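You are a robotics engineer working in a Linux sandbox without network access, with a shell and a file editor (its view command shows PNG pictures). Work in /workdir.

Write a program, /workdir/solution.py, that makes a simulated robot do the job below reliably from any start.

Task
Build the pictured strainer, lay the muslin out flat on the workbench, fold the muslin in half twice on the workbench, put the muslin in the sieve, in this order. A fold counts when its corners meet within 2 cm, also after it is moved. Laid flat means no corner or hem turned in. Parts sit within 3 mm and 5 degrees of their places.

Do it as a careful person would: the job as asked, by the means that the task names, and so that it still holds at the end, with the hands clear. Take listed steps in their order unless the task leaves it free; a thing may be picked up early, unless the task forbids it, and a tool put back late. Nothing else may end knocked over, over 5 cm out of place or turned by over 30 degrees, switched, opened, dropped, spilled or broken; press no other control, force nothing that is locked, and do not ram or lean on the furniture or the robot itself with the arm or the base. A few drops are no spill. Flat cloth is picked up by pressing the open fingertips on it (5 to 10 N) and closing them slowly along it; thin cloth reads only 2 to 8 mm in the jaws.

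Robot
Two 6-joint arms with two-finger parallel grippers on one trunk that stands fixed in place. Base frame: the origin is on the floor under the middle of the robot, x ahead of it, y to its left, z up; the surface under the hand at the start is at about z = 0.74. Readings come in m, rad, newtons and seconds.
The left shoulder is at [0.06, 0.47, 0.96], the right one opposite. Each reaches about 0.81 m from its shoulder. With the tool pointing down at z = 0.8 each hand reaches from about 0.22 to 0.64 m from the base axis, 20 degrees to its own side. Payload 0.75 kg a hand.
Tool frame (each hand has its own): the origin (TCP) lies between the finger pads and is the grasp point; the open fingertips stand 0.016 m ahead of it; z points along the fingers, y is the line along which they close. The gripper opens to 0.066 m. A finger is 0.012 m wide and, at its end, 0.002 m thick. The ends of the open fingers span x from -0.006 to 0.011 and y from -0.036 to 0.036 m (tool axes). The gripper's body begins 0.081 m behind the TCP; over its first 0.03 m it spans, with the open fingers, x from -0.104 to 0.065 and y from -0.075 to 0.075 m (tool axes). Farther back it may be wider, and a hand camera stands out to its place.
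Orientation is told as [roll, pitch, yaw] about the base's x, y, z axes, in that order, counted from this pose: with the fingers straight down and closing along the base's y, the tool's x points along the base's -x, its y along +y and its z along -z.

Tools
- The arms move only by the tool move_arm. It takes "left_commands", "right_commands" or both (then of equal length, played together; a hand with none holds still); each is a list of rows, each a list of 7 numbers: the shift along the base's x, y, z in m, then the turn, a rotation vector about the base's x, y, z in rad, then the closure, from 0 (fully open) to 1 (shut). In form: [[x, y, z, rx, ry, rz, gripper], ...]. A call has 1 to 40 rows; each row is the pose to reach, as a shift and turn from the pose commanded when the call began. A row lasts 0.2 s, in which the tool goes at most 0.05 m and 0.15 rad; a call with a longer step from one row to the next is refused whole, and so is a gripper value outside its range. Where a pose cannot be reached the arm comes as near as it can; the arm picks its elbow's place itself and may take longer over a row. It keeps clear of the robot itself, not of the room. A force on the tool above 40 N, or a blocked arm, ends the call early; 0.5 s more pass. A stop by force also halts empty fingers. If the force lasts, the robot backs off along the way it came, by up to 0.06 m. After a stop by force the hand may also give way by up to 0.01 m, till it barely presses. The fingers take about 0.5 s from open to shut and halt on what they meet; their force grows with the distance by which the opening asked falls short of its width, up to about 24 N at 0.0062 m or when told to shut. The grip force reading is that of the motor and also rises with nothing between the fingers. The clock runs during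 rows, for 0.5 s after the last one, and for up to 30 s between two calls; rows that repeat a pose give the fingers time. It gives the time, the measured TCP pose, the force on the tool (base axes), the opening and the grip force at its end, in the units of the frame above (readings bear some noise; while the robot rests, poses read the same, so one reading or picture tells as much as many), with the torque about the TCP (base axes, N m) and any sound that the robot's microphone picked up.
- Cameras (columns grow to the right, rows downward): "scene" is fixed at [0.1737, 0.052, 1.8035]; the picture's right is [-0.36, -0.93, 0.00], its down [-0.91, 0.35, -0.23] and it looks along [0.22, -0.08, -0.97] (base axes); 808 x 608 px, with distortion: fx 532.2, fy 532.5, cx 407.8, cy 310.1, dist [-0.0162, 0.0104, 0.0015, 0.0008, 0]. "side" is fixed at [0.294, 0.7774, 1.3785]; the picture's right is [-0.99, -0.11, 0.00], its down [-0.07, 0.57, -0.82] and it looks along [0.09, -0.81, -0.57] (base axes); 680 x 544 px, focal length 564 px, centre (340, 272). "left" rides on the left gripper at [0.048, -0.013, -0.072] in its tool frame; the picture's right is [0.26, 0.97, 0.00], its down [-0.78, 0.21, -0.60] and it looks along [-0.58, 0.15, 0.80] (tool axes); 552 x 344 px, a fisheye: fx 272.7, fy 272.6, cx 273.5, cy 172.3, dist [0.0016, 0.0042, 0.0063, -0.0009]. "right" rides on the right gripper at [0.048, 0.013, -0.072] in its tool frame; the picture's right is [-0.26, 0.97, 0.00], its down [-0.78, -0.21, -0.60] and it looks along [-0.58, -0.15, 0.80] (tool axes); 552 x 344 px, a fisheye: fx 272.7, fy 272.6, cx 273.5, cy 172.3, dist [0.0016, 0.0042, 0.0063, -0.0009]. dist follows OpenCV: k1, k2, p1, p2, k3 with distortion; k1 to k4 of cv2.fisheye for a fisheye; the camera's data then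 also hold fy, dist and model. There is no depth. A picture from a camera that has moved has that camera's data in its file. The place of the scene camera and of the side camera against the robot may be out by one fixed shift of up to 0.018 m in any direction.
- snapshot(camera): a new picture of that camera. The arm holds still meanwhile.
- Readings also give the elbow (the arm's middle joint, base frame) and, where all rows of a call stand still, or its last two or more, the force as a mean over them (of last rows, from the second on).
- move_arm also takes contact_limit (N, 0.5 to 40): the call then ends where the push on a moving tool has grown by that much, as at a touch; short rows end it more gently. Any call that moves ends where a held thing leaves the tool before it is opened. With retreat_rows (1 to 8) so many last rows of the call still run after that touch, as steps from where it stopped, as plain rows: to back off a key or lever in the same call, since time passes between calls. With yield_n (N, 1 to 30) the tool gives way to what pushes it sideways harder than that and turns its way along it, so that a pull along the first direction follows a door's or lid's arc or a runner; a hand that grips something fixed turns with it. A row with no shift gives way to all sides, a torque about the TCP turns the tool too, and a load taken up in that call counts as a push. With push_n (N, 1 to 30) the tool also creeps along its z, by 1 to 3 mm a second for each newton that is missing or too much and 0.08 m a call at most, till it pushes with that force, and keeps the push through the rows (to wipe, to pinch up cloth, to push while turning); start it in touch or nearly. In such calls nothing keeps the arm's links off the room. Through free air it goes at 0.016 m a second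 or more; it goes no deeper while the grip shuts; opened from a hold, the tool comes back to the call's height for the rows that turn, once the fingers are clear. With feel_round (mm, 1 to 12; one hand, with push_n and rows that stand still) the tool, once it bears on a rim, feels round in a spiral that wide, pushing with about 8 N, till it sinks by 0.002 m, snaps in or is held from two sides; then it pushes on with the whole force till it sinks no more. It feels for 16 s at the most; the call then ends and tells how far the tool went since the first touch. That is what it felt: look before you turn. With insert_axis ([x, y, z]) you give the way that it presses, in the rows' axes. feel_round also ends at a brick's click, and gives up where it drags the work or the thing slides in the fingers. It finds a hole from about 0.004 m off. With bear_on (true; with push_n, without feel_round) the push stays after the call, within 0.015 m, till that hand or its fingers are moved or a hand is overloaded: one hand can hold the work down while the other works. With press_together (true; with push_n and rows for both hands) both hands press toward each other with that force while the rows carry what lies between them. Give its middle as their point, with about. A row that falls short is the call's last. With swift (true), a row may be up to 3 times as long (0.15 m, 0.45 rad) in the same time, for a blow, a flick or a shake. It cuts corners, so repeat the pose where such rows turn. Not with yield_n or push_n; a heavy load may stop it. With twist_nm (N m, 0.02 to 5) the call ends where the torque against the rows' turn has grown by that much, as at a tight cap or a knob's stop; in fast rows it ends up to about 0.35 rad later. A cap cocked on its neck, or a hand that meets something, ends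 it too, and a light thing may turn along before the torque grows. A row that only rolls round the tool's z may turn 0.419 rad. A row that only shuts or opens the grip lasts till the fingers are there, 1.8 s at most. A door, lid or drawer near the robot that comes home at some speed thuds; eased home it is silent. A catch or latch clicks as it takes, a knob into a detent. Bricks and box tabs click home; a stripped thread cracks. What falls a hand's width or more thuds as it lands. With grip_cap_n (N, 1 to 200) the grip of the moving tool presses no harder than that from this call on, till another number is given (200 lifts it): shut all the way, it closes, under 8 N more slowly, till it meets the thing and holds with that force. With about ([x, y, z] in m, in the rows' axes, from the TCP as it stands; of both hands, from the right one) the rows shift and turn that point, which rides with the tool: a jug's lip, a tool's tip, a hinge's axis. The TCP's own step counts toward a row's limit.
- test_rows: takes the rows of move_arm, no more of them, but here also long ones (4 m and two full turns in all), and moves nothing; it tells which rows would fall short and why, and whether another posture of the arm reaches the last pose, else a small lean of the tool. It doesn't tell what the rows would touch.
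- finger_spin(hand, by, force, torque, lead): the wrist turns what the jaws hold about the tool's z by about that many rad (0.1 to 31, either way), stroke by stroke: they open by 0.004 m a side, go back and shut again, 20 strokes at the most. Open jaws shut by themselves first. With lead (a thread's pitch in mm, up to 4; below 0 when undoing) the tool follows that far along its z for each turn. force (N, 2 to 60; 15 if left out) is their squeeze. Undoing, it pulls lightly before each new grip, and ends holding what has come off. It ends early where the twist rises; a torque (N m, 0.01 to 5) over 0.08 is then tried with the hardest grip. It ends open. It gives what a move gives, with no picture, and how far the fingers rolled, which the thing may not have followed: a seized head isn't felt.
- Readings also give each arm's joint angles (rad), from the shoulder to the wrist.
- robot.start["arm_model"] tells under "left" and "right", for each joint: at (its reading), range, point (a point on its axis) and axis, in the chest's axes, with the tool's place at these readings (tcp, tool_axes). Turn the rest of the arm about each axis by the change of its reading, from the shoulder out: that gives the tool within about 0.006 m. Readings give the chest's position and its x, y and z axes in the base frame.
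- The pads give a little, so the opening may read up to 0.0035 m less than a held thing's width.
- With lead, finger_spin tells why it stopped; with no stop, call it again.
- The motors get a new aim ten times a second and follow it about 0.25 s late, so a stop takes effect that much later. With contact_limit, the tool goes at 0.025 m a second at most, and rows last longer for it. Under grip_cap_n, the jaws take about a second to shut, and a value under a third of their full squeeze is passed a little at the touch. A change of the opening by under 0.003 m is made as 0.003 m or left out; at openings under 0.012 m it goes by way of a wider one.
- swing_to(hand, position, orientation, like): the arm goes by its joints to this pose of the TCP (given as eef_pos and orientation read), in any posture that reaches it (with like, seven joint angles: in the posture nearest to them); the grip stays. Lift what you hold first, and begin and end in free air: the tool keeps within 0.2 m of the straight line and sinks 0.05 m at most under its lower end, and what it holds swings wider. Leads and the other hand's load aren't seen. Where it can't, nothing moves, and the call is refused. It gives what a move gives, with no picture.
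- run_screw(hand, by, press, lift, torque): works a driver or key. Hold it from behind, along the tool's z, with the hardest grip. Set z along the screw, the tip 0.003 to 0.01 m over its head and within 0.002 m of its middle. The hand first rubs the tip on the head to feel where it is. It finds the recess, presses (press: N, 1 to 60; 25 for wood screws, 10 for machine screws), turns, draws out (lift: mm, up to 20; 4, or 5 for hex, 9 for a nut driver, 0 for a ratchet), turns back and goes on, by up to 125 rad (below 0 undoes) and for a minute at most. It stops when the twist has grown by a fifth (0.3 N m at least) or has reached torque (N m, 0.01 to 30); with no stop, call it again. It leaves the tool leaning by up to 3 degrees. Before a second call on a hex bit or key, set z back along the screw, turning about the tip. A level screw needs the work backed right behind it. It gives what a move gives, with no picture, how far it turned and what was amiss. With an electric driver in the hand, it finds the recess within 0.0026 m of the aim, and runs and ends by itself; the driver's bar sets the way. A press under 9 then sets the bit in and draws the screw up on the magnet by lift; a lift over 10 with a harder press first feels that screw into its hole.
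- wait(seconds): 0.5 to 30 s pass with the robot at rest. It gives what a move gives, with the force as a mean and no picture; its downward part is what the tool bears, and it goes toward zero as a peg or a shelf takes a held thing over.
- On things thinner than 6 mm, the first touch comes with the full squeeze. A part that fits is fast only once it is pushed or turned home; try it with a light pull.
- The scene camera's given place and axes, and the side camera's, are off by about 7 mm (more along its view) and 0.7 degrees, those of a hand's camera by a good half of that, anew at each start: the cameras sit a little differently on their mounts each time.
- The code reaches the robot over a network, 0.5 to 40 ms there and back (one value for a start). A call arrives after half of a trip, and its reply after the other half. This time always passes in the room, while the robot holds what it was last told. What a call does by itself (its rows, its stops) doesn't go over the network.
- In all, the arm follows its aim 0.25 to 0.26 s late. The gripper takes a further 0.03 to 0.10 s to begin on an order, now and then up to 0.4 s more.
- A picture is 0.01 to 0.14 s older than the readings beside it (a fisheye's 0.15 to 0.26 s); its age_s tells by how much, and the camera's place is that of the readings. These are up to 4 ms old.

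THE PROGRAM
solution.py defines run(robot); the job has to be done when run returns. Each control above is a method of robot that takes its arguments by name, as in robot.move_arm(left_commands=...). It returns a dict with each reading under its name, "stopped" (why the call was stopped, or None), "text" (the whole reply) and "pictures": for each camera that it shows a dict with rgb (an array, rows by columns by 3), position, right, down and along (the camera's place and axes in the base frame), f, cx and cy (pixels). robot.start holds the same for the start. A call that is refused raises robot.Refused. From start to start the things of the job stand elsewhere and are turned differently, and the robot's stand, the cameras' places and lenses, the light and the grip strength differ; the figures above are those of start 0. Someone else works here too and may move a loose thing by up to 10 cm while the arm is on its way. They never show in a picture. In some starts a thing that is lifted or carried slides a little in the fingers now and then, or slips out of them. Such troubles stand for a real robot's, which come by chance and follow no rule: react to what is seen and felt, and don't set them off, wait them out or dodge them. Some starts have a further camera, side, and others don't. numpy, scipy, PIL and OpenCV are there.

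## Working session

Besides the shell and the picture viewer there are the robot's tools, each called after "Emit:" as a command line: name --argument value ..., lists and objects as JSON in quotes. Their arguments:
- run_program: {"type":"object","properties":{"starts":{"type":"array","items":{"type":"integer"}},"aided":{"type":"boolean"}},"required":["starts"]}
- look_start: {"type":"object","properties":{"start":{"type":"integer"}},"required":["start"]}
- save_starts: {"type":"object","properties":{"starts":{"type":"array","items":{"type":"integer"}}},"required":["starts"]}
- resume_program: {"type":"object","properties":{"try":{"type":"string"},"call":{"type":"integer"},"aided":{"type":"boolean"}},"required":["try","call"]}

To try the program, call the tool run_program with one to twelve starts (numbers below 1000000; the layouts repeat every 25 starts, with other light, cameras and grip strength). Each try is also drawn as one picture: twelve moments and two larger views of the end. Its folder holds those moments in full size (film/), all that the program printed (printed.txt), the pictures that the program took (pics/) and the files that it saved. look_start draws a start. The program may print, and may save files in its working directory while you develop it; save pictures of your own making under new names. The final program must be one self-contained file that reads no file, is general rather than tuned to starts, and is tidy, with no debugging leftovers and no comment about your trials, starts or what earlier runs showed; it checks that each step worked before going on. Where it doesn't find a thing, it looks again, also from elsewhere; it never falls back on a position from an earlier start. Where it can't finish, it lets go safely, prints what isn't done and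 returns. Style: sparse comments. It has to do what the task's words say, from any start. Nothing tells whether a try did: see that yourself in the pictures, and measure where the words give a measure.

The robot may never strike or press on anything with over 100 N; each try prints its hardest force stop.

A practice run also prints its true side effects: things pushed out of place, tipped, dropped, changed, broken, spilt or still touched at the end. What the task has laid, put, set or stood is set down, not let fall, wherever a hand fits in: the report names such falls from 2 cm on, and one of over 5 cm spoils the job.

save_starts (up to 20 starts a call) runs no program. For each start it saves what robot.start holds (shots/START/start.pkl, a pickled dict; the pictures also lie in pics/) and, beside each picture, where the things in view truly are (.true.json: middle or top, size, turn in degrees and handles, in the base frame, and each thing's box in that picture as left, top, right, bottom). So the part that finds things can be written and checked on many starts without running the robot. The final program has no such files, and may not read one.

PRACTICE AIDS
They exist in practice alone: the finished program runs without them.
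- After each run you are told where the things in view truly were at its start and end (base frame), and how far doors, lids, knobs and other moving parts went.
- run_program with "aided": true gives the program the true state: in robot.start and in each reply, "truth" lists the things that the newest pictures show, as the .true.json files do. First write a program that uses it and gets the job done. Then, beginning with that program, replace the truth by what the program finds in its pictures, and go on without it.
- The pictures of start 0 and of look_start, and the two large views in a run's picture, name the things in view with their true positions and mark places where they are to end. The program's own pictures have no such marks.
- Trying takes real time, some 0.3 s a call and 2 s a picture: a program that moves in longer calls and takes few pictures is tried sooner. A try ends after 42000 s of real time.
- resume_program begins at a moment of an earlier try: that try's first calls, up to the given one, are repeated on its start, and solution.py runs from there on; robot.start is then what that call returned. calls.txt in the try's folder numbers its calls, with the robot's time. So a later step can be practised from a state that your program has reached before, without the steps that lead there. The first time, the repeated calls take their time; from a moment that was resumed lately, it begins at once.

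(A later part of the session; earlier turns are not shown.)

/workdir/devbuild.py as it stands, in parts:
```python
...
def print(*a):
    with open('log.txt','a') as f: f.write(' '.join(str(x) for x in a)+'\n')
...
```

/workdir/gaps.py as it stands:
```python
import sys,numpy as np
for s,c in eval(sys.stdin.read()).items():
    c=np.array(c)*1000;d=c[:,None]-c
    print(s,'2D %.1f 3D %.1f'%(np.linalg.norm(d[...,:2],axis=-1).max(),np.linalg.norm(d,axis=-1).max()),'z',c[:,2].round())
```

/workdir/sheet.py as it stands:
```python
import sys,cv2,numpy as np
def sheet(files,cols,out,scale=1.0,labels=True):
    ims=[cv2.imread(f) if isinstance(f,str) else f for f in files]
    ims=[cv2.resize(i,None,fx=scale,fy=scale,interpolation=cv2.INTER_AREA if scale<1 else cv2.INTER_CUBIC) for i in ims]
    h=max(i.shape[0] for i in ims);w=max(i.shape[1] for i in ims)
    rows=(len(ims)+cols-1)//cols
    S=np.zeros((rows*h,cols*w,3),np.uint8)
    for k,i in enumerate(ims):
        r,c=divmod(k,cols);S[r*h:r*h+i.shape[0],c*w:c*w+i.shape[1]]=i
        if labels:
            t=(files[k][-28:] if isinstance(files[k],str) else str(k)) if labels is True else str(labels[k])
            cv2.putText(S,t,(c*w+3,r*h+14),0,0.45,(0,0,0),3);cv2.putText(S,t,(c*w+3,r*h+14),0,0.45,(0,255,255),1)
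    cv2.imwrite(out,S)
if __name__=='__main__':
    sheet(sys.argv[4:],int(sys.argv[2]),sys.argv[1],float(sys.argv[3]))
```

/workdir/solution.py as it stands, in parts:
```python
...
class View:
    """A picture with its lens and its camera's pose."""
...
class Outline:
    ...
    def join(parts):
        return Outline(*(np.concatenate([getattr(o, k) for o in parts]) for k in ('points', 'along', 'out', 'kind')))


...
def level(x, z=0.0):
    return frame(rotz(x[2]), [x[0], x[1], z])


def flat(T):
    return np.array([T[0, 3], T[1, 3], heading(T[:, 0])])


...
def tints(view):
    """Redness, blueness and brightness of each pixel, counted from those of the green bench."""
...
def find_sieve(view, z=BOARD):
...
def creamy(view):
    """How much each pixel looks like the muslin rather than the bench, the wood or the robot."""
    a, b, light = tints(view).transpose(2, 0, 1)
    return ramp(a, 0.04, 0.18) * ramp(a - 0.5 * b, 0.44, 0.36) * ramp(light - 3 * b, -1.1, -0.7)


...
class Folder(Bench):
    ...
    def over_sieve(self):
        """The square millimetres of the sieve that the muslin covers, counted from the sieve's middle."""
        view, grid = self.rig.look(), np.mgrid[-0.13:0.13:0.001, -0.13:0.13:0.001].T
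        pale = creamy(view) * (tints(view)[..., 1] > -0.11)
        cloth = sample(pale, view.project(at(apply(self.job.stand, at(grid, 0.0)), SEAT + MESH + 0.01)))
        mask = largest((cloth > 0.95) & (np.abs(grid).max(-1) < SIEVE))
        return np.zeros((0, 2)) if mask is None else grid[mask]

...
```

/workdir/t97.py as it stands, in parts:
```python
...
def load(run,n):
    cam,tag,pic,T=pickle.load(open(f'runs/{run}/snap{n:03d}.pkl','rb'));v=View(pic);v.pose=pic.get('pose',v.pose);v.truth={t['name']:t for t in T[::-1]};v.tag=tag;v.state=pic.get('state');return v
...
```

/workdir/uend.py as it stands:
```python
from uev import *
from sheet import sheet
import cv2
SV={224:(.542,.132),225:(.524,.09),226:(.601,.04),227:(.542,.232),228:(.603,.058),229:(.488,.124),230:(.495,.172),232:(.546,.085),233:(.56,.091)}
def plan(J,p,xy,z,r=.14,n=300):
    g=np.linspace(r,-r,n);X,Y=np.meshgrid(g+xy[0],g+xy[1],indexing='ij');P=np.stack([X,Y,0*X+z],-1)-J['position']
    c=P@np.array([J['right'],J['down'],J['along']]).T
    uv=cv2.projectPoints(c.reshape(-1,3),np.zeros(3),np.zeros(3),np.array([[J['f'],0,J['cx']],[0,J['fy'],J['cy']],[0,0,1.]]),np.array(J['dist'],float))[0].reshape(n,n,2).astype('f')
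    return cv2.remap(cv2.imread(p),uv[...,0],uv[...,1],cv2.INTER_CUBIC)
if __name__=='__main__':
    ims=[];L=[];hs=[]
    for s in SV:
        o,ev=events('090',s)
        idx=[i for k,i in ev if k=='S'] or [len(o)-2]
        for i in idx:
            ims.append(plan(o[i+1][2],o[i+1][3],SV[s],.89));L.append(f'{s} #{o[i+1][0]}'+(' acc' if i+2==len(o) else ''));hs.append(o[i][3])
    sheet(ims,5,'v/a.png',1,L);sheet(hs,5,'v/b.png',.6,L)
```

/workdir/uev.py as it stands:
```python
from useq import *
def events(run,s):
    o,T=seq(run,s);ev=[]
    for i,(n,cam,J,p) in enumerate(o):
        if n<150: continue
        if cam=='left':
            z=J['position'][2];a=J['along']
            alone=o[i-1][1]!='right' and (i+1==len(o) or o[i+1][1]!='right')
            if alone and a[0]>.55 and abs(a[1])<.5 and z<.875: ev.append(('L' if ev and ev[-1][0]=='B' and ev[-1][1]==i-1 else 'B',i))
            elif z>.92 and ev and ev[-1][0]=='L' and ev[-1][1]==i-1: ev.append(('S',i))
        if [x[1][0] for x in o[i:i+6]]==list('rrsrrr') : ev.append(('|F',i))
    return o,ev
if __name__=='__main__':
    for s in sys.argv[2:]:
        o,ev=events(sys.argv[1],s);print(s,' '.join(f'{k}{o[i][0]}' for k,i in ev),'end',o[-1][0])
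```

Emit:
run_program --starts '[231,235,236,237,238,239,240,241,242,243,244,245]'

```text
start 231: the program ran to its end; ended at 996 s after 599 calls; force stops 1, the hardest at 53 N; side effects: none; picture: runs/091_start231/film.png
truly, at the start (base frame, m): bamboo leg middle [0.317, 0.139, 0.81], turned 94.0 degrees; bamboo leg middle [0.321, 0.079, 0.81], turned 94.0 degrees; bamboo leg middle [0.325, 0.02, 0.81], turned 94.0 degrees; bamboo leg middle [0.328, -0.04, 0.81], turned 94.0 degrees; sieve middle [0.471, 0.239, 0.772], turned -86.0 degrees; muslin middle [0.464, -0.278, 0.761], its own corners [[0.551, -0.231, 0.747], [0.47, -0.208, 0.741], [0.379, -0.236, 0.746], [0.506, -0.35, 0.741]], 20% lying open; workbench top [0.612, -0.258, 0.74], turned 94.0 degrees; sieve top [0.471, 0.239, 0.772], turned 94.0 degrees; parts board middle [0.444, 0.117, 0.75], turned -86.0 degrees; drip stand middle [0.486, 0.0, 0.771], turned -86.0 degrees; basket middle [0.417, -0.641, 0.765], turned -86.0 degrees; steel platter middle [0.591, -0.63, 0.752], turned -86.0 degrees; leaflet middle [0.773, -0.098, 0.873], turned -96.0 degrees
truly, at the end (base frame, m): bamboo leg middle [0.609, 0.156, 0.816], turned 158.0 degrees; bamboo leg middle [0.434, 0.134, 0.816], turned 100.0 degrees; bamboo leg middle [0.456, -0.041, 0.816], turned 82.0 degrees; bamboo leg middle [0.631, -0.019, 0.816], turned 75.0 degrees; sieve middle [0.533, 0.057, 0.883], turned -83.0 degrees; muslin middle [0.383, -0.273, 0.743], its own corners [[0.291, -0.276, 0.741], [0.309, -0.273, 0.762], [0.299, -0.273, 0.761], [0.3, -0.275, 0.741]], 27% lying open; workbench top [0.612, -0.258, 0.74], turned 94.0 degrees; sieve top [0.533, 0.057, 0.883], turned 97.0 degrees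; folded yellow t-shirt middle [0.424, 0.568, 0.769], turned -85.0 degrees; folded yellow t-shirt middle [0.44, 0.574, 0.749], turned -88.0 degrees; basket middle [0.417, -0.641, 0.765], turned -86.0 degrees
truly, parts that move: yellow key slides from 0 (shut) to 2 (open) mm: -0 at the start, -0 to -0 on the way, -0 at the end
Not done: folding it in half twice, putting it in the sieve (out of time).

start 235: the program ran to its end; ended at 1004 s after 799 calls; force stops 0; side effects: none; picture: runs/091_start235/film.png
truly, at the start (base frame, m): bamboo leg middle [0.309, 0.25, 0.81], turned 92.0 degrees; bamboo leg middle [0.311, 0.19, 0.81], turned 92.0 degrees; bamboo leg middle [0.313, 0.13, 0.81], turned 92.0 degrees; bamboo leg middle [0.315, 0.07, 0.81], turned 92.0 degrees; sieve middle [0.451, 0.341, 0.772], turned -172.0 degrees; muslin middle [0.468, -0.16, 0.757], its own corners [[0.566, -0.152, 0.741], [0.506, -0.091, 0.741], [0.41, -0.083, 0.742], [0.453, -0.269, 0.743]], 27% lying open; workbench top [0.592, -0.156, 0.74], turned 92.0 degrees; sieve top [0.451, 0.341, 0.772], turned 8.0 degrees; drip stand middle [0.474, 0.105, 0.771], turned -88.0 degrees; parts board middle [0.435, 0.224, 0.75], turned -88.0 degrees
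truly, at the end (base frame, m): bamboo leg middle [0.563, 0.023, 0.816], turned 148.0 degrees; bamboo leg middle [0.556, 0.199, 0.816], turned 102.0 degrees; bamboo leg middle [0.38, 0.192, 0.816], turned 100.0 degrees; bamboo leg middle [0.387, 0.016, 0.816], turned 83.0 degrees; sieve middle [0.472, 0.108, 0.883], turned -178.0 degrees; muslin middle [0.425, -0.169, 0.756], its own corners [[0.386, -0.253, 0.749], [0.304, -0.091, 0.758], [0.417, -0.152, 0.741], [0.523, -0.168, 0.741]], 35% lying open; workbench top [0.592, -0.156, 0.74], turned 92.0 degrees; sieve top [0.472, 0.108, 0.883], turned 92.0 degrees; basket middle [0.387, -0.533, 0.765], turned -88.0 degrees; folded yellow t-shirt middle [0.427, 0.675, 0.769], turned -87.0 degrees; folded yellow t-shirt middle [0.444, 0.681, 0.749], turned -89.0 degrees
truly, parts that move: yellow key slides from 0 (shut) to 2 (open) mm: -0 at the start, -0 to -0 on the way, -0 at the end
Not done: folding it in half twice, putting it in the sieve (out of time).

start 236: the program ran to its end; ended at 1000 s after 658 calls; force stops 2, the hardest at 50 N; side effects: none; picture: runs/091_start236/film.png
truly, at the start (base frame, m): bamboo leg middle [0.335, 0.333, 0.81], turned 91.0 degrees; bamboo leg middle [0.336, 0.273, 0.81], turned 91.0 degrees; bamboo leg middle [0.337, 0.213, 0.81], turned 91.0 degrees; bamboo leg middle [0.338, 0.153, 0.81], turned 91.0 degrees; sieve middle [0.553, 0.444, 0.772], turned -10.0 degrees; muslin middle [0.397, -0.078, 0.762], its own corners [[0.46, -0.142, 0.754], [0.461, -0.054, 0.74], [0.344, 0.004, 0.742], [0.377, -0.147, 0.741]], 23% lying open; workbench top [0.61, -0.078, 0.74], turned 91.0 degrees; sieve top [0.553, 0.444, 0.772], turned 170.0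 degrees; drip stand middle [0.497, 0.186, 0.771], turned -89.0 degrees; parts board middle [0.46, 0.305, 0.75], turned -89.0 degrees
truly, at the end (base frame, m): bamboo leg middle [0.585, 0.101, 0.816], turned 138.0 degrees; bamboo leg middle [0.406, 0.274, 0.816], turned 98.0 degrees; bamboo leg middle [0.41, 0.098, 0.816], turned 87.0 degrees; bamboo leg middle [0.582, 0.277, 0.816], turned 119.0 degrees; sieve middle [0.496, 0.188, 0.883], turned 1.0 degrees; muslin middle [0.36, -0.192, 0.745], its own corners [[0.521, -0.166, 0.741], [0.361, -0.353, 0.747], [0.362, -0.178, 0.741], [0.3, -0.016, 0.741]], 68% lying open; workbench top [0.61, -0.078, 0.74], turned 91.0 degrees; sieve top [0.496, 0.188, 0.883], turned 91.0 degrees; basket middle [0.396, -0.451, 0.765], turned -89.0 degrees; yellow key middle [0.433, -0.715, 0.773], slid to -0.0 (shut 0.0, open 0.002)
truly, parts that move: yellow key slides from 0 (shut) to 2 (open) mm: -0 at the start, -0 to -0 on the way, -0 at the end
Not done: laying the muslin out flat, folding it in half twice, putting it in the sieve (out of time).

start 237: the program ran to its end; ended at 994 s after 643 calls; force stops 1, the hardest at 48 N; side effects: none; picture: runs/091_start237/film.png
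truly, at the start (base frame, m): bamboo leg middle [0.353, 0.161, 0.81], turned 86.0 degrees; bamboo leg middle [0.348, 0.101, 0.81], turned 86.0 degrees; bamboo leg middle [0.344, 0.041, 0.81], turned 86.0 degrees; bamboo leg middle [0.339, -0.019, 0.81], turned 86.0 degrees; sieve middle [0.515, 0.276, 0.772], turned -7.0 degrees; muslin middle [0.388, -0.272, 0.76], its own corners [[0.469, -0.305, 0.743], [0.452, -0.231, 0.741], [0.343, -0.184, 0.741], [0.37, -0.362, 0.741]], 23% lying open; workbench top [0.589, -0.273, 0.74], turned 86.0 degrees; sieve top [0.515, 0.276, 0.772], turned 173.0 degrees; drip stand middle [0.501, -0.001, 0.771], turned -94.0 degrees; parts board middle [0.475, 0.121, 0.75], turned -94.0 degrees; basket middle [0.342, -0.626, 0.765], turned -94.0 degrees; steel platter middle [0.517, -0.639, 0.752], turned -94.0 degrees; leaflet middle [0.751, -0.092, 0.873], turned -93.0 degrees
truly, at the end (base frame, m): bamboo leg middle [0.654, 0.133, 0.816], turned 137.0 degrees; bamboo leg middle [0.479, 0.151, 0.816], turned 89.0 degrees; bamboo leg middle [0.461, -0.024, 0.816], turned 78.0 degrees; bamboo leg middle [0.636, -0.042, 0.816], turned 61.0 degrees; sieve middle [0.558, 0.055, 0.883], turned -6.0 degrees; muslin middle [0.361, -0.286, 0.74], its own corners [[0.223, -0.257, 0.675], [0.325, -0.469, 0.743], [0.55, -0.322, 0.746], [0.389, -0.12, 0.742]], 91% lying open; workbench top [0.589, -0.273, 0.74], turned 86.0 degrees; sieve top [0.558, 0.055, 0.883], turned 84.0 degrees; basket middle [0.342, -0.626, 0.765], turned -94.0 degrees; folded yellow t-shirt middle [0.518, 0.57, 0.769], turned -93.0 degrees
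truly, parts that move: yellow key slides from 0 (shut) to 2 (open) mm: -0 at the start, -0 to -0 on the way, -0 at the end
Not done: laying the muslin out flat, folding it in half twice, putting it in the sieve (out of time).

start 238: the program ran to its end; ended at 1005 s after 645 calls; force stops 0; side effects: none; picture: runs/091_start238/film.png
truly, at the start (base frame, m): bamboo leg middle [0.297, 0.266, 0.81], turned 96.0 degrees; bamboo leg middle [0.303, 0.206, 0.81], turned 96.0 degrees; bamboo leg middle [0.31, 0.147, 0.81], turned 96.0 degrees; bamboo leg middle [0.317, 0.087, 0.81], turned 96.0 degrees; sieve middle [0.535, 0.38, 0.772], turned 8.0 degrees; muslin middle [0.517, -0.193, 0.76], its own corners [[0.613, -0.18, 0.748], [0.549, -0.131, 0.741], [0.449, -0.156, 0.741], [0.525, -0.291, 0.741]], 21% lying open; workbench top [0.611, -0.116, 0.74], turned 96.0 degrees; sieve top [0.535, 0.38, 0.772], turned -172.0 degrees; drip stand middle [0.472, 0.135, 0.771], turned -84.0 degrees; parts board middle [0.424, 0.25, 0.75], turned -84.0 degrees
truly, at the end (base frame, m): bamboo leg middle [0.568, 0.06, 0.816], turned 157.0 degrees; bamboo leg middle [0.546, 0.234, 0.816], turned 95.0 degrees; bamboo leg middle [0.372, 0.213, 0.816], turned 108.0 degrees; bamboo leg middle [0.393, 0.038, 0.816], turned 88.0 degrees; sieve middle [0.471, 0.136, 0.883], turned 7.0 degrees; muslin middle [0.454, -0.185, 0.741], its own corners [[0.304, -0.065, 0.741], [0.56, -0.055, 0.741], [0.605, -0.306, 0.741], [0.333, -0.329, 0.752]], 97% lying open; workbench top [0.611, -0.116, 0.74], turned 96.0 degrees; sieve top [0.471, 0.136, 0.883], turned 97.0 degrees; folded yellow t-shirt middle [0.382, 0.699, 0.769], turned -82.0 degrees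; basket middle [0.435, -0.508, 0.765], turned -84.0 degrees; folded yellow t-shirt middle [0.398, 0.706, 0.749], turned -85.0 degrees
truly, parts that move: yellow key slides from 0 (shut) to 2 (open) mm: -0 at the start, -0 to -0 on the way, -0 at the end
Not done: laying the muslin out flat, folding it in half twice, putting it in the sieve (out of time).

start 239: the program ran to its end; ended at 996 s after 608 calls; force stops 0; side effects: none; picture: runs/091_start239/film.png
truly, at the start (base frame, m): bamboo leg middle [0.343, 0.343, 0.81], turned 90.0 degrees; bamboo leg middle [0.344, 0.283, 0.81], turned 90.0 degrees; bamboo leg middle [0.345, 0.223, 0.81], turned 90.0 degrees; bamboo leg middle [0.345, 0.164, 0.81], turned 90.0 degrees; sieve middle [0.554, 0.442, 0.772], turned 98.0 degrees; muslin middle [0.503, -0.109, 0.758], its own corners [[0.584, -0.113, 0.741], [0.537, -0.06, 0.741], [0.456, -0.097, 0.741], [0.51, -0.166, 0.741]], 20% lying open; workbench top [0.616, -0.069, 0.74], turned 90.0 degrees; sieve top [0.554, 0.442, 0.772], turned -82.0 degrees; drip stand middle [0.505, 0.195, 0.771], turned -90.0 degrees; parts board middle [0.469, 0.315, 0.75], turned -90.0 degrees; leaflet middle [0.77, 0.085, 0.873], turned -98.0 degrees
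truly, at the end (base frame, m): bamboo leg middle [0.59, 0.108, 0.816], turned 140.0 degrees; bamboo leg middle [0.59, 0.284, 0.816], turned 106.0 degrees; bamboo leg middle [0.414, 0.284, 0.816], turned 105.0 degrees; bamboo leg middle [0.414, 0.108, 0.816], turned 87.0 degrees; sieve middle [0.503, 0.195, 0.883], turned 90.0 degrees; muslin middle [0.485, -0.074, 0.743], its own corners [[0.295, -0.081, 0.741], [0.496, -0.261, 0.751], [0.653, -0.05, 0.747], [0.471, 0.067, 0.763]], 93% lying open; workbench top [0.616, -0.069, 0.74], turned 90.0 degrees; sieve top [0.503, 0.195, 0.883], turned 90.0 degrees; basket middle [0.4, -0.441, 0.765], turned -90.0 degrees; yellow key middle [0.437, -0.706, 0.773], slid to -0.0 (shut 0.0, open 0.002)
truly, parts that move: yellow key slides from 0 (shut) to 2 (open) mm: -0 at the start, -0 to -0 on the way, -0 at the end
Not done: laying the muslin out flat, folding it in half twice, putting it in the sieve (out of time).

start 240: the program ran to its end; ended at 990 s after 606 calls; force stops 0; side effects: none; picture: runs/091_start240/film.png
truly, at the start (base frame, m): bamboo leg middle [0.337, 0.137, 0.81], turned 93.0 degrees; bamboo leg middle [0.34, 0.077, 0.81], turned 93.0 degrees; bamboo leg middle [0.343, 0.018, 0.81], turned 93.0 degrees; bamboo leg middle [0.345, -0.042, 0.81], turned 93.0 degrees; sieve middle [0.522, 0.253, 0.772], turned 98.0 degrees; muslin middle [0.522, -0.311, 0.764], its own corners [[0.613, -0.333, 0.741], [0.562, -0.274, 0.741], [0.469, -0.23, 0.785], [0.526, -0.384, 0.741]], 23% lying open; workbench top [0.624, -0.265, 0.74], turned 93.0 degrees; sieve top [0.522, 0.253, 0.772], turned -82.0 degrees; parts board middle [0.463, 0.113, 0.75], turned -87.0 degrees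; drip stand middle [0.504, -0.005, 0.771], turned -87.0 degrees; leaflet middle [0.766, 0.065, 0.873], turned -88.0 degrees
truly, at the end (base frame, m): bamboo leg middle [0.63, 0.144, 0.816], turned 157.0 degrees; bamboo leg middle [0.455, 0.131, 0.816], turned 102.0 degrees; bamboo leg middle [0.467, -0.045, 0.816], turned 80.0 degrees; bamboo leg middle [0.643, -0.032, 0.816], turned 72.0 degrees; sieve middle [0.549, 0.049, 0.883], turned 94.0 degrees; muslin middle [0.425, -0.292, 0.745], its own corners [[0.57, -0.409, 0.741], [0.306, -0.424, 0.756], [0.375, -0.258, 0.741], [0.518, -0.156, 0.77]], 82% lying open; workbench top [0.624, -0.265, 0.74], turned 93.0 degrees; sieve top [0.549, 0.049, 0.883], turned 94.0 degrees; folded yellow t-shirt middle [0.452, 0.564, 0.769], turned -86.0 degrees; basket middle [0.422, -0.645, 0.765], turned -87.0 degrees; folded yellow t-shirt middle [0.469, 0.57, 0.749], turned -89.0 degrees
truly, parts that move: yellow key slides from 0 (shut) to 2 (open) mm: -0 at the start, -0 to -0 on the way, -0 at the end
Not done: laying the muslin out flat, folding it in half twice, putting it in the sieve (out of time).

start 241: the program ran to its end; ended at 740 s after 480 calls; force stops 4, the hardest at 51 N; side effects: none; picture: runs/091_start241/film.png
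truly, at the start (base frame, m): bamboo leg middle [0.328, 0.351, 0.81], turned 93.0 degrees; bamboo leg middle [0.33, 0.291, 0.81], turned 93.0 degrees; bamboo leg middle [0.333, 0.231, 0.81], turned 93.0 degrees; bamboo leg middle [0.336, 0.171, 0.81], turned 93.0 degrees; sieve middle [0.512, 0.465, 0.772], turned -10.0 degrees; muslin middle [0.499, -0.123, 0.759], its own corners [[0.584, -0.092, 0.748], [0.516, -0.046, 0.741], [0.424, -0.097, 0.773], [0.525, -0.211, 0.74]], 21% lying open; workbench top [0.615, -0.052, 0.74], turned 93.0 degrees; sieve top [0.512, 0.465, 0.772], turned 170.0 degrees; drip stand middle [0.494, 0.208, 0.771], turned -87.0 degrees; parts board middle [0.454, 0.326, 0.75], turned -87.0 degrees; basket middle [0.412, -0.431, 0.765], turned -87.0 degrees
truly, at the end (base frame, m): bamboo leg middle [0.59, 0.124, 0.816], turned 142.0 degrees; bamboo leg middle [0.404, 0.29, 0.816], turned 99.0 degrees; bamboo leg middle [0.414, 0.114, 0.816], turned 88.0 degrees; bamboo leg middle [0.58, 0.3, 0.816], turned 120.0 degrees; sieve middle [0.498, 0.208, 0.883], turned 3.0 degrees; muslin middle [0.488, 0.207, 0.886], its own corners [[0.42, 0.257, 0.893], [0.416, 0.263, 0.884], [0.417, 0.268, 0.887], [0.422, 0.267, 0.887]], 27% lying open; workbench top [0.615, -0.052, 0.74], turned 93.0 degrees; sieve top [0.498, 0.208, 0.883], turned 93.0 degrees; basket middle [0.412, -0.431, 0.765], turned -87.0 degrees; parts board middle [0.456, 0.327, 0.75], turned -88.0 degrees; steel platter middle [0.587, -0.424, 0.752], turned -87.0 degrees; drip stand middle [0.497, 0.207, 0.771], turned -87.0 degrees; small balance middle [0.533, -0.641, 0.772], turned -87.0 degrees; yellow key middle [0.458, -0.695, 0.773], slid to -0.0 (shut 0.0, open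 0.002)
truly, parts that move: yellow key slides from 0 (shut) to 2 (open) mm: -0 at the start, -0 to -0 on the way, -0 at the end

start 242: the program ran to its end; ended at 989 s after 609 calls; force stops 1, the hardest at 50 N; side effects: none; picture: runs/091_start242/film.png
truly, at the start (base frame, m): bamboo leg middle [0.315, 0.262, 0.81], turned 96.0 degrees; bamboo leg middle [0.322, 0.202, 0.81], turned 96.0 degrees; bamboo leg middle [0.328, 0.142, 0.81], turned 96.0 degrees; bamboo leg middle [0.335, 0.083, 0.81], turned 96.0 degrees; sieve middle [0.464, 0.369, 0.772], turned -84.0 degrees; muslin middle [0.534, -0.186, 0.759], its own corners [[0.625, -0.159, 0.745], [0.562, -0.109, 0.741], [0.444, -0.139, 0.742], [0.547, -0.252, 0.741]], 24% lying open; workbench top [0.629, -0.121, 0.74], turned 96.0 degrees; sieve top [0.464, 0.369, 0.772], turned 96.0 degrees; parts board middle [0.443, 0.246, 0.75], turned -84.0 degrees; drip stand middle [0.491, 0.13, 0.771], turned -84.0 degrees
truly, at the end (base frame, m): bamboo leg middle [0.585, 0.054, 0.816], turned 162.0 degrees; bamboo leg middle [0.393, 0.212, 0.816], turned 103.0 degrees; bamboo leg middle [0.41, 0.037, 0.816], turned 86.0 degrees; bamboo leg middle [0.568, 0.229, 0.816], turned 113.0 degrees; sieve middle [0.489, 0.134, 0.883], turned -84.0 degrees; muslin middle [0.47, -0.201, 0.741], its own corners [[0.622, -0.315, 0.741], [0.354, -0.345, 0.741], [0.317, -0.089, 0.749], [0.563, -0.067, 0.744]], 98% lying open; workbench top [0.629, -0.121, 0.74], turned 96.0 degrees; sieve top [0.489, 0.134, 0.883], turned 96.0 degrees; folded yellow t-shirt middle [0.4, 0.695, 0.769], turned -82.0 degrees; basket middle [0.453, -0.513, 0.765], turned -84.0 degrees; folded yellow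 t-shirt middle [0.417, 0.702, 0.749], turned -85.0 degrees
truly, parts that move: yellow key slides from 0 (shut) to 2 (open) mm: -0 at the start, -0 to -0 on the way, -0 at the end
Not done: folding it in half twice, putting it in the sieve (out of time).

start 243: the program ran to its end; ended at 1006 s after 666 calls; force stops 0; side effects: none; picture: runs/091_start243/film.png
truly, at the start (base frame, m): bamboo leg middle [0.305, 0.212, 0.81], turned 92.0 degrees; bamboo leg middle [0.308, 0.152, 0.81], turned 92.0 degrees; bamboo leg middle [0.311, 0.092, 0.81], turned 92.0 degrees; bamboo leg middle [0.313, 0.032, 0.81], turned 92.0 degrees; sieve middle [0.461, 0.309, 0.772], turned -88.0 degrees; muslin middle [0.503, -0.208, 0.759], its own corners [[0.592, -0.267, 0.741], [0.567, -0.175, 0.741], [0.454, -0.118, 0.742], [0.482, -0.303, 0.741]], 27% lying open; workbench top [0.592, -0.191, 0.74], turned 92.0 degrees; sieve top [0.461, 0.309, 0.772], turned 92.0 degrees; parts board middle [0.432, 0.188, 0.75], turned -88.0 degrees; drip stand middle [0.472, 0.069, 0.771], turned -88.0 degrees; basket middle [0.389, -0.57, 0.765], turned -88.0 degrees; steel platter middle [0.564, -0.562, 0.752], turned -88.0 degrees
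truly, at the end (base frame, m): bamboo leg middle [0.61, 0.213, 0.816], turned 97.0 degrees; bamboo leg middle [0.433, 0.215, 0.816], turned 97.0 degrees; bamboo leg middle [0.431, 0.039, 0.816], turned 77.0 degrees; bamboo leg middle [0.607, 0.037, 0.816], turned 67.0 degrees; sieve middle [0.52, 0.126, 0.883], turned -90.0 degrees; muslin middle [0.348, -0.169, 0.754], its own corners [[0.293, -0.116, 0.744], [0.306, -0.12, 0.744], [0.305, -0.117, 0.746], [0.3, -0.115, 0.742]], 17% lying open; workbench top [0.592, -0.191, 0.74], turned 92.0 degrees; sieve top [0.52, 0.126, 0.883], turned 90.0 degrees; basket middle [0.389, -0.57, 0.765], turned -88.0 degrees; folded yellow t-shirt middle [0.421, 0.639, 0.769], turned -86.0 degrees; folded yellow t-shirt middle [0.438, 0.644, 0.749], turned -89.0 degrees
truly, parts that move: yellow key slides from 0 (shut) to 2 (open) mm: -0 at the start, -0 to -0 on the way, -0 at the end
Not done: putting it in the sieve (out of time).

start 244: the program ran to its end; ended at 589 s after 410 calls; force stops 0; side effects: none; picture: runs/091_start244/film.png
truly, at the start (base frame, m): bamboo leg middle [0.32, 0.198, 0.81], turned 91.0 degrees; bamboo leg middle [0.322, 0.138, 0.81], turned 91.0 degrees; bamboo leg middle [0.323, 0.078, 0.81], turned 91.0 degrees; bamboo leg middle [0.325, 0.018, 0.81], turned 91.0 degrees; sieve middle [0.454, 0.321, 0.772], turned 2.0 degrees; muslin middle [0.422, -0.214, 0.755], its own corners [[0.539, -0.203, 0.743], [0.473, -0.141, 0.741], [0.364, -0.128, 0.744], [0.36, -0.345, 0.742]], 37% lying open; workbench top [0.6, -0.21, 0.74], turned 91.0 degrees; sieve top [0.454, 0.321, 0.772], turned -178.0 degrees; drip stand middle [0.484, 0.052, 0.771], turned -89.0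 degrees; parts board middle [0.446, 0.171, 0.75], turned -89.0 degrees; basket middle [0.39, -0.586, 0.765], turned -89.0 degrees
truly, at the end (base frame, m): bamboo leg middle [0.617, 0.203, 0.816], turned 152.0 degrees; bamboo leg middle [0.441, 0.197, 0.816], turned 96.0 degrees; bamboo leg middle [0.448, 0.021, 0.816], turned 76.0 degrees; bamboo leg middle [0.624, 0.027, 0.816], turned 71.0 degrees; sieve middle [0.533, 0.112, 0.883], turned 2.0 degrees; muslin middle [0.515, 0.115, 0.886], its own corners [[0.441, 0.16, 0.897], [0.464, 0.161, 0.884], [0.444, 0.17, 0.884], [0.443, 0.166, 0.898]], 26% lying open; workbench top [0.6, -0.21, 0.74], turned 91.0 degrees; sieve top [0.533, 0.112, 0.883], turned 92.0 degrees; basket middle [0.39, -0.586, 0.765], turned -89.0 degrees; parts board middle [0.451, 0.18, 0.75], turned -88.0 degrees; steel platter middle [0.565, -0.581, 0.752], turned -89.0 degrees; drip stand middle [0.533, 0.112, 0.771], turned -88.0 degrees; small balance middle [0.507, -0.798, 0.772], turned -89.0 degrees; yellow key middle [0.431, -0.85, 0.773], slid to -0.0 (shut 0.0, open 0.002)
truly, parts that move: yellow key slides from 0 (shut) to 2 (open) mm: -0 at the start, -0 to -0 on the way, -0 at the end

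start 245: the program ran to its end; ended at 999 s after 631 calls; force stops 0; side effects: none; picture: runs/091_start245/film.png
truly, at the start (base frame, m): bamboo leg middle [0.342, 0.341, 0.81], turned 88.0 degrees; bamboo leg middle [0.34, 0.281, 0.81], turned 88.0 degrees; bamboo leg middle [0.337, 0.221, 0.81], turned 88.0 degrees; bamboo leg middle [0.335, 0.161, 0.81], turned 88.0 degrees; sieve middle [0.52, 0.44, 0.772], turned -18.0 degrees; muslin middle [0.433, -0.11, 0.761], its own corners [[0.531, -0.112, 0.741], [0.467, -0.068, 0.741], [0.349, -0.044, 0.741], [0.49, -0.167, 0.743]], 24% lying open; workbench top [0.594, -0.085, 0.74], turned 88.0 degrees; sieve top [0.52, 0.44, 0.772], turned 162.0 degrees; drip stand middle [0.496, 0.184, 0.771], turned -92.0 degrees; parts board middle [0.466, 0.306, 0.75], turned -92.0 degrees; leaflet middle [0.779, 0.148, 0.873], turned -98.0 degrees
truly, at the end (base frame, m): bamboo leg middle [0.575, 0.095, 0.816], turned 136.0 degrees; bamboo leg middle [0.584, 0.271, 0.816], turned 103.0 degrees; bamboo leg middle [0.408, 0.28, 0.816], turned 105.0 degrees; bamboo leg middle [0.399, 0.104, 0.816], turned 89.0 degrees; sieve middle [0.492, 0.188, 0.883], turned -3.0 degrees; muslin middle [0.379, -0.086, 0.744], its own corners [[0.289, -0.081, 0.741], [0.294, -0.082, 0.742], [0.286, -0.065, 0.746], [0.292, -0.085, 0.748]], 28% lying open; workbench top [0.594, -0.085, 0.74], turned 88.0 degrees; sieve top [0.492, 0.188, 0.883], turned 87.0 degrees; basket middle [0.36, -0.445, 0.765], turned -92.0 degrees; yellow key middle [0.383, -0.712, 0.773], slid to -0.0 (shut 0.0, open 0.002); small balance middle [0.463, -0.665, 0.772], turned -92.0 degrees; pouch middle [0.344, -0.82, 0.759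]
truly, parts that move: yellow key slides from 0 (shut) to 2 (open) mm: -0 at the start, -0 to -0 on the way, -0 at the end
Not done: folding it in half twice, putting it in the sieve (out of time).
```

```bash
cd /workdir; cp final_v4.py solution.py
```

```text
(no output)
```

```bash
cd /workdir; cmp solution.py final_v4.py && echo v4; cat > t146.py <<'E'
from uend import *
import final_v3 as A, final_v4 as B, types
def V(S,p):
    J=json.load(open(p[:-3]+'json'));J['rgb']=cv2.imread(p)[...,::-1].copy();return S.View(J)
ST={231:(.486,0),235:(.474,.105),236:(.497,.186),237:(.501,0),238:(.49,.115),239:(.505,.195),240:(.504,0),241:(.494,.208),242:(.51,.11),243:(.472,.069),244:(.484,.052),245:(.496,.184)}
ims=[];L=[]
for s,(x,y) in ST.items():
    o,ev=events('091',s)
    if sys.argv[1]=='d':
        D=[]
        for q in [q for q in o if q[0]>170][::9]:
            a,b=V(A,q[3]),V(B,q[3]);D.append((np.abs(np.median((A.tints(a)-B.tints(b))[::9,::9,:2],(0,1))).max(),np.mean((A.creamy(a)>.5)!=(B.creamy(b)>.5))))
        print(s,len(D),np.max(D,0).round(3),flush=True);continue
    for k,i in ev:
        if k!='|F': continue
        j=i+6
        while j<len(o) and o[j][1]!='right': j+=1
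        print(s,o[i][0],T.get(o[i][0]-35),''.join(q[1][0] for q in o[i+6:j]))
        t=[m for m in range(i+8,j-1) if o[m+1][0]==o[m][0]+1 and o[m][1]==o[m+1][1]=='scene']
        if t: ims.append(plan(o[t[0]][2],o[t[0]][3],(x-.13,y-.27),.745,.15));L.append(f'{s} #{o[t[0]][0]}')
        for m in range(i+8,j-1):
            if o[m][1]==o[m-1][1]==o[m-2][1]=='left' and o[m+1][1]=='scene':
                p=o[m+1][3];S_,seen=B.find_sieve(V(B,p),B.SEAT);out=[]
                for S in A,B:
                    v=V(S,p);c=S.Folder.over_sieve(types.SimpleNamespace(rig=types.SimpleNamespace(look=lambda:v),job=types.SimpleNamespace(stand=S.level(S.flat(S_),S.BOARD))))
                    out+=[round(len(c)*4e-6/S.SIDE**2,2),int(np.sum(np.abs(c).max(-1)>S.SIEVE-.002))]
                print('   sieve',round(seen,2),out);ims.append(plan(o[m+1][2],p,S_[:2,3],.89));L.append(f'{s} sieve')
if ims: sheet(ims,6,'v/a.png',.85,L)
E
(timeout 30 python3 t146.py d > /tmp/b.txt 2>&1 & timeout 30 python3 t146.py e; wait); cat /tmp/b.txt
```

```text
v4
231 17 [0.23  0.712]
235 17 [0. 0.]
236 16 [0. 0.]
237 13 [0. 0.]
238 17 [0.    0.047]
239 12 [0.    0.001]
240 13 [0. 0.]
241 13 [0.001 0.001]
242 17 [0. 0.]
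243 12 [0. 0.]
244 11 [0. 0.]
245 16 [0. 0.]
Traceback (most recent call last):
  File "/workdir/t146.py", line 18, in <module>
    print(s,o[i][0],T.get(o[i][0]-35),''.join(q[1][0] for q in o[i+6:j]))
                    ^
NameError: name 'T' is not defined. Did you mean: 'ST'?
```

View /workdir/v/a.png

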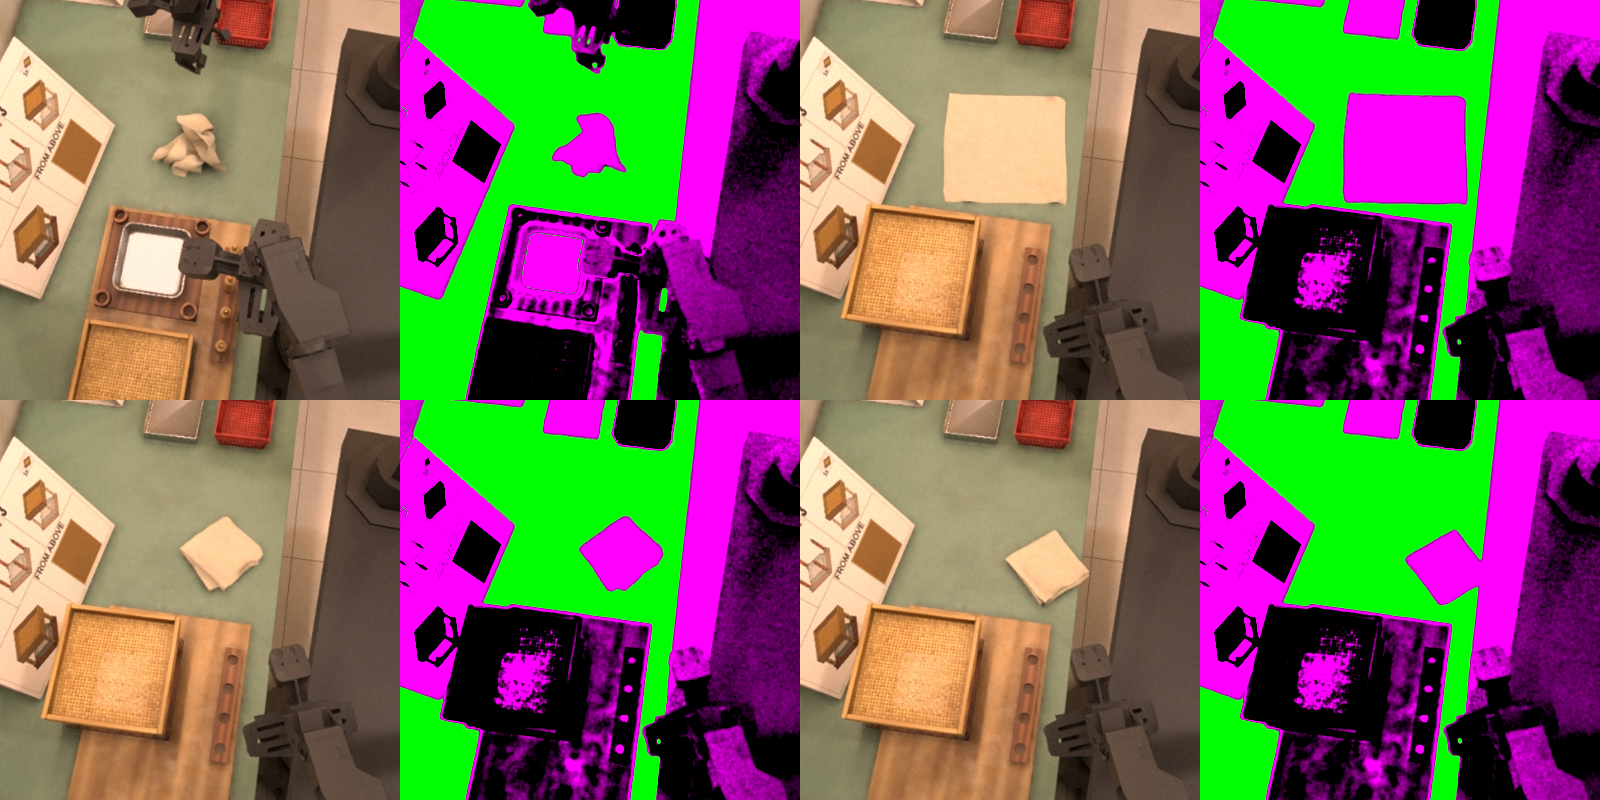

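```bash
cd /workdir; sed -i 's/T.get(o\[i\]\[0\]-35),//' t146.py; timeout 30 python3 t146.py e; echo '{241:[[0.42, 0.257, 0.893], [0.416, 0.263, 0.884], [0.417, 0.268, 0.887], [0.422, 0.267, 0.887]],244:[[0.441, 0.16, 0.897], [0.464, 0.161, 0.884], [0.444, 0.17, 0.884], [0.443, 0.166, 0.898]]}' | python3 gaps.py
```

```text
231 602 s
235 318 ssssssssssss
236 328 ssssssssssss
236 590 ssssssssssss
237 441 sssssssssssss
238 356 ssssssssssss
240 325 ssssssssslsslllssssss
   sieve 0.32 [0.05, 97, 0.08, 167]
241 436 sssssssssllls
   sieve 0.78 [1.01, 0, 1.0, 0]
243 546 sssssssssl
244 362 sssssssssllls
   sieve 0.31 [0.5, 268, 0.49, 268]
245 620 sss
241 2D 11.4 3D 12.9 z [893. 884. 887. 887.]
244 2D 23.0 3D 26.4 z [897. 884. 884. 898.]
```

View /workdir/v/a.png

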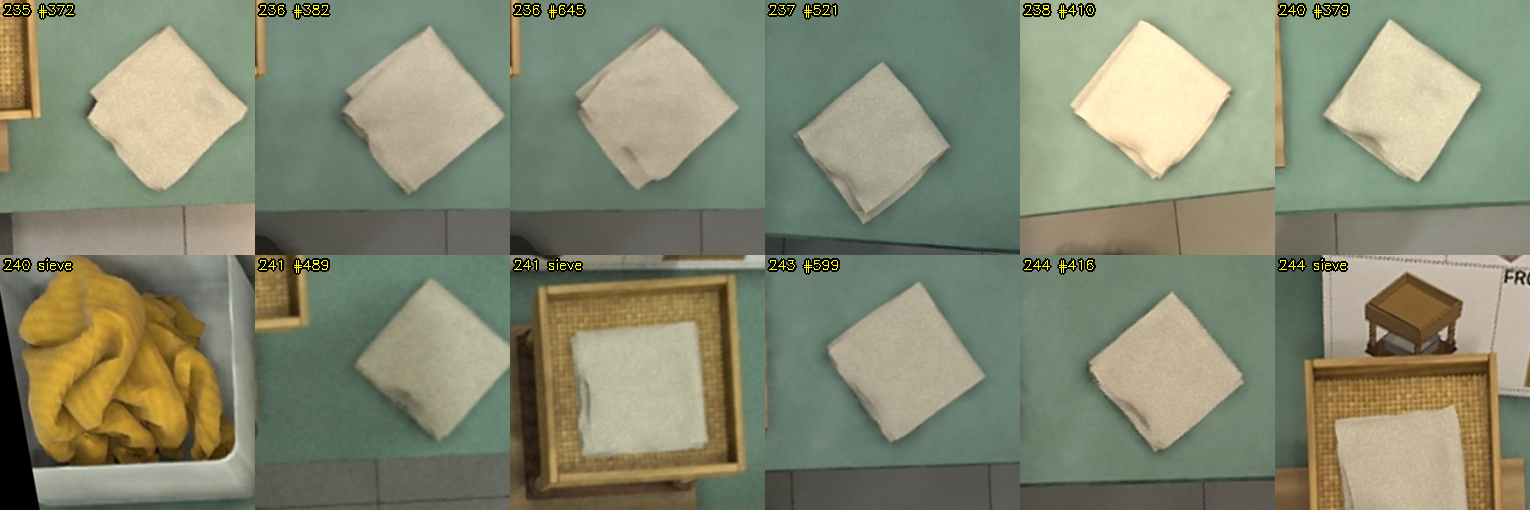

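```bash
cd /workdir; cat > t147.py <<'E'
from uend import *
import final_v3 as A, final_v4 as B, types
o,ev=events('091',240);ims=[]
for m in range(60,len(o)-1):
    if o[m][0]>325 and o[m][1]==o[m-1][1]==o[m-2][1]=='left' and o[m+1][1]=='scene':
        J,p=o[m+1][2:]
        for S in A,B:
            v=S.View(dict(J,rgb=cv2.imread(p)[...,::-1].copy()));c=S.Folder.over_sieve(types.SimpleNamespace(rig=types.SimpleNamespace(look=lambda:v),job=types.SimpleNamespace(stand=S.level([.549,.049,.07],S.BOARD))))
            print(round(len(c)*4e-6/S.SIDE**2,2),int(np.sum(np.abs(c).max(-1)>S.SIEVE-.002)))
        ims.append(plan(J,p,(.549,.049),.89))
sheet(ims,len(ims),'v/a.png',1,False)
E
timeout 20 python3 t147.py; cmp solution.py final_v4.py && python3 -m py_compile solution.py && diff runs/091_start241/solution.py solution.py; grep -n -E 'truth|open\(|dev_|DEV|pickle|print\(|^import|^from' solution.py
```

```text
1.16 190
1.15 188
595,596d594
<         if self.clock > 980:
<             raise Failure('out of time')
1:import contextlib
2:import copy
3:import itertools
4:import re
6:import cv2
7:import numpy as np
8:from scipy import ndimage
9:from scipy.spatial.transform import Rotation
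2582:        print(f"Not done: {', '.join(STEPS[job.done:])} ({trouble}).")
```

View /workdir/v/a.png

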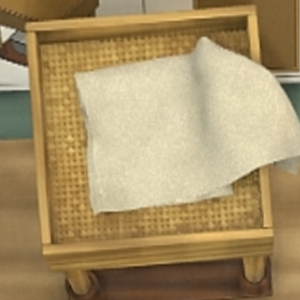

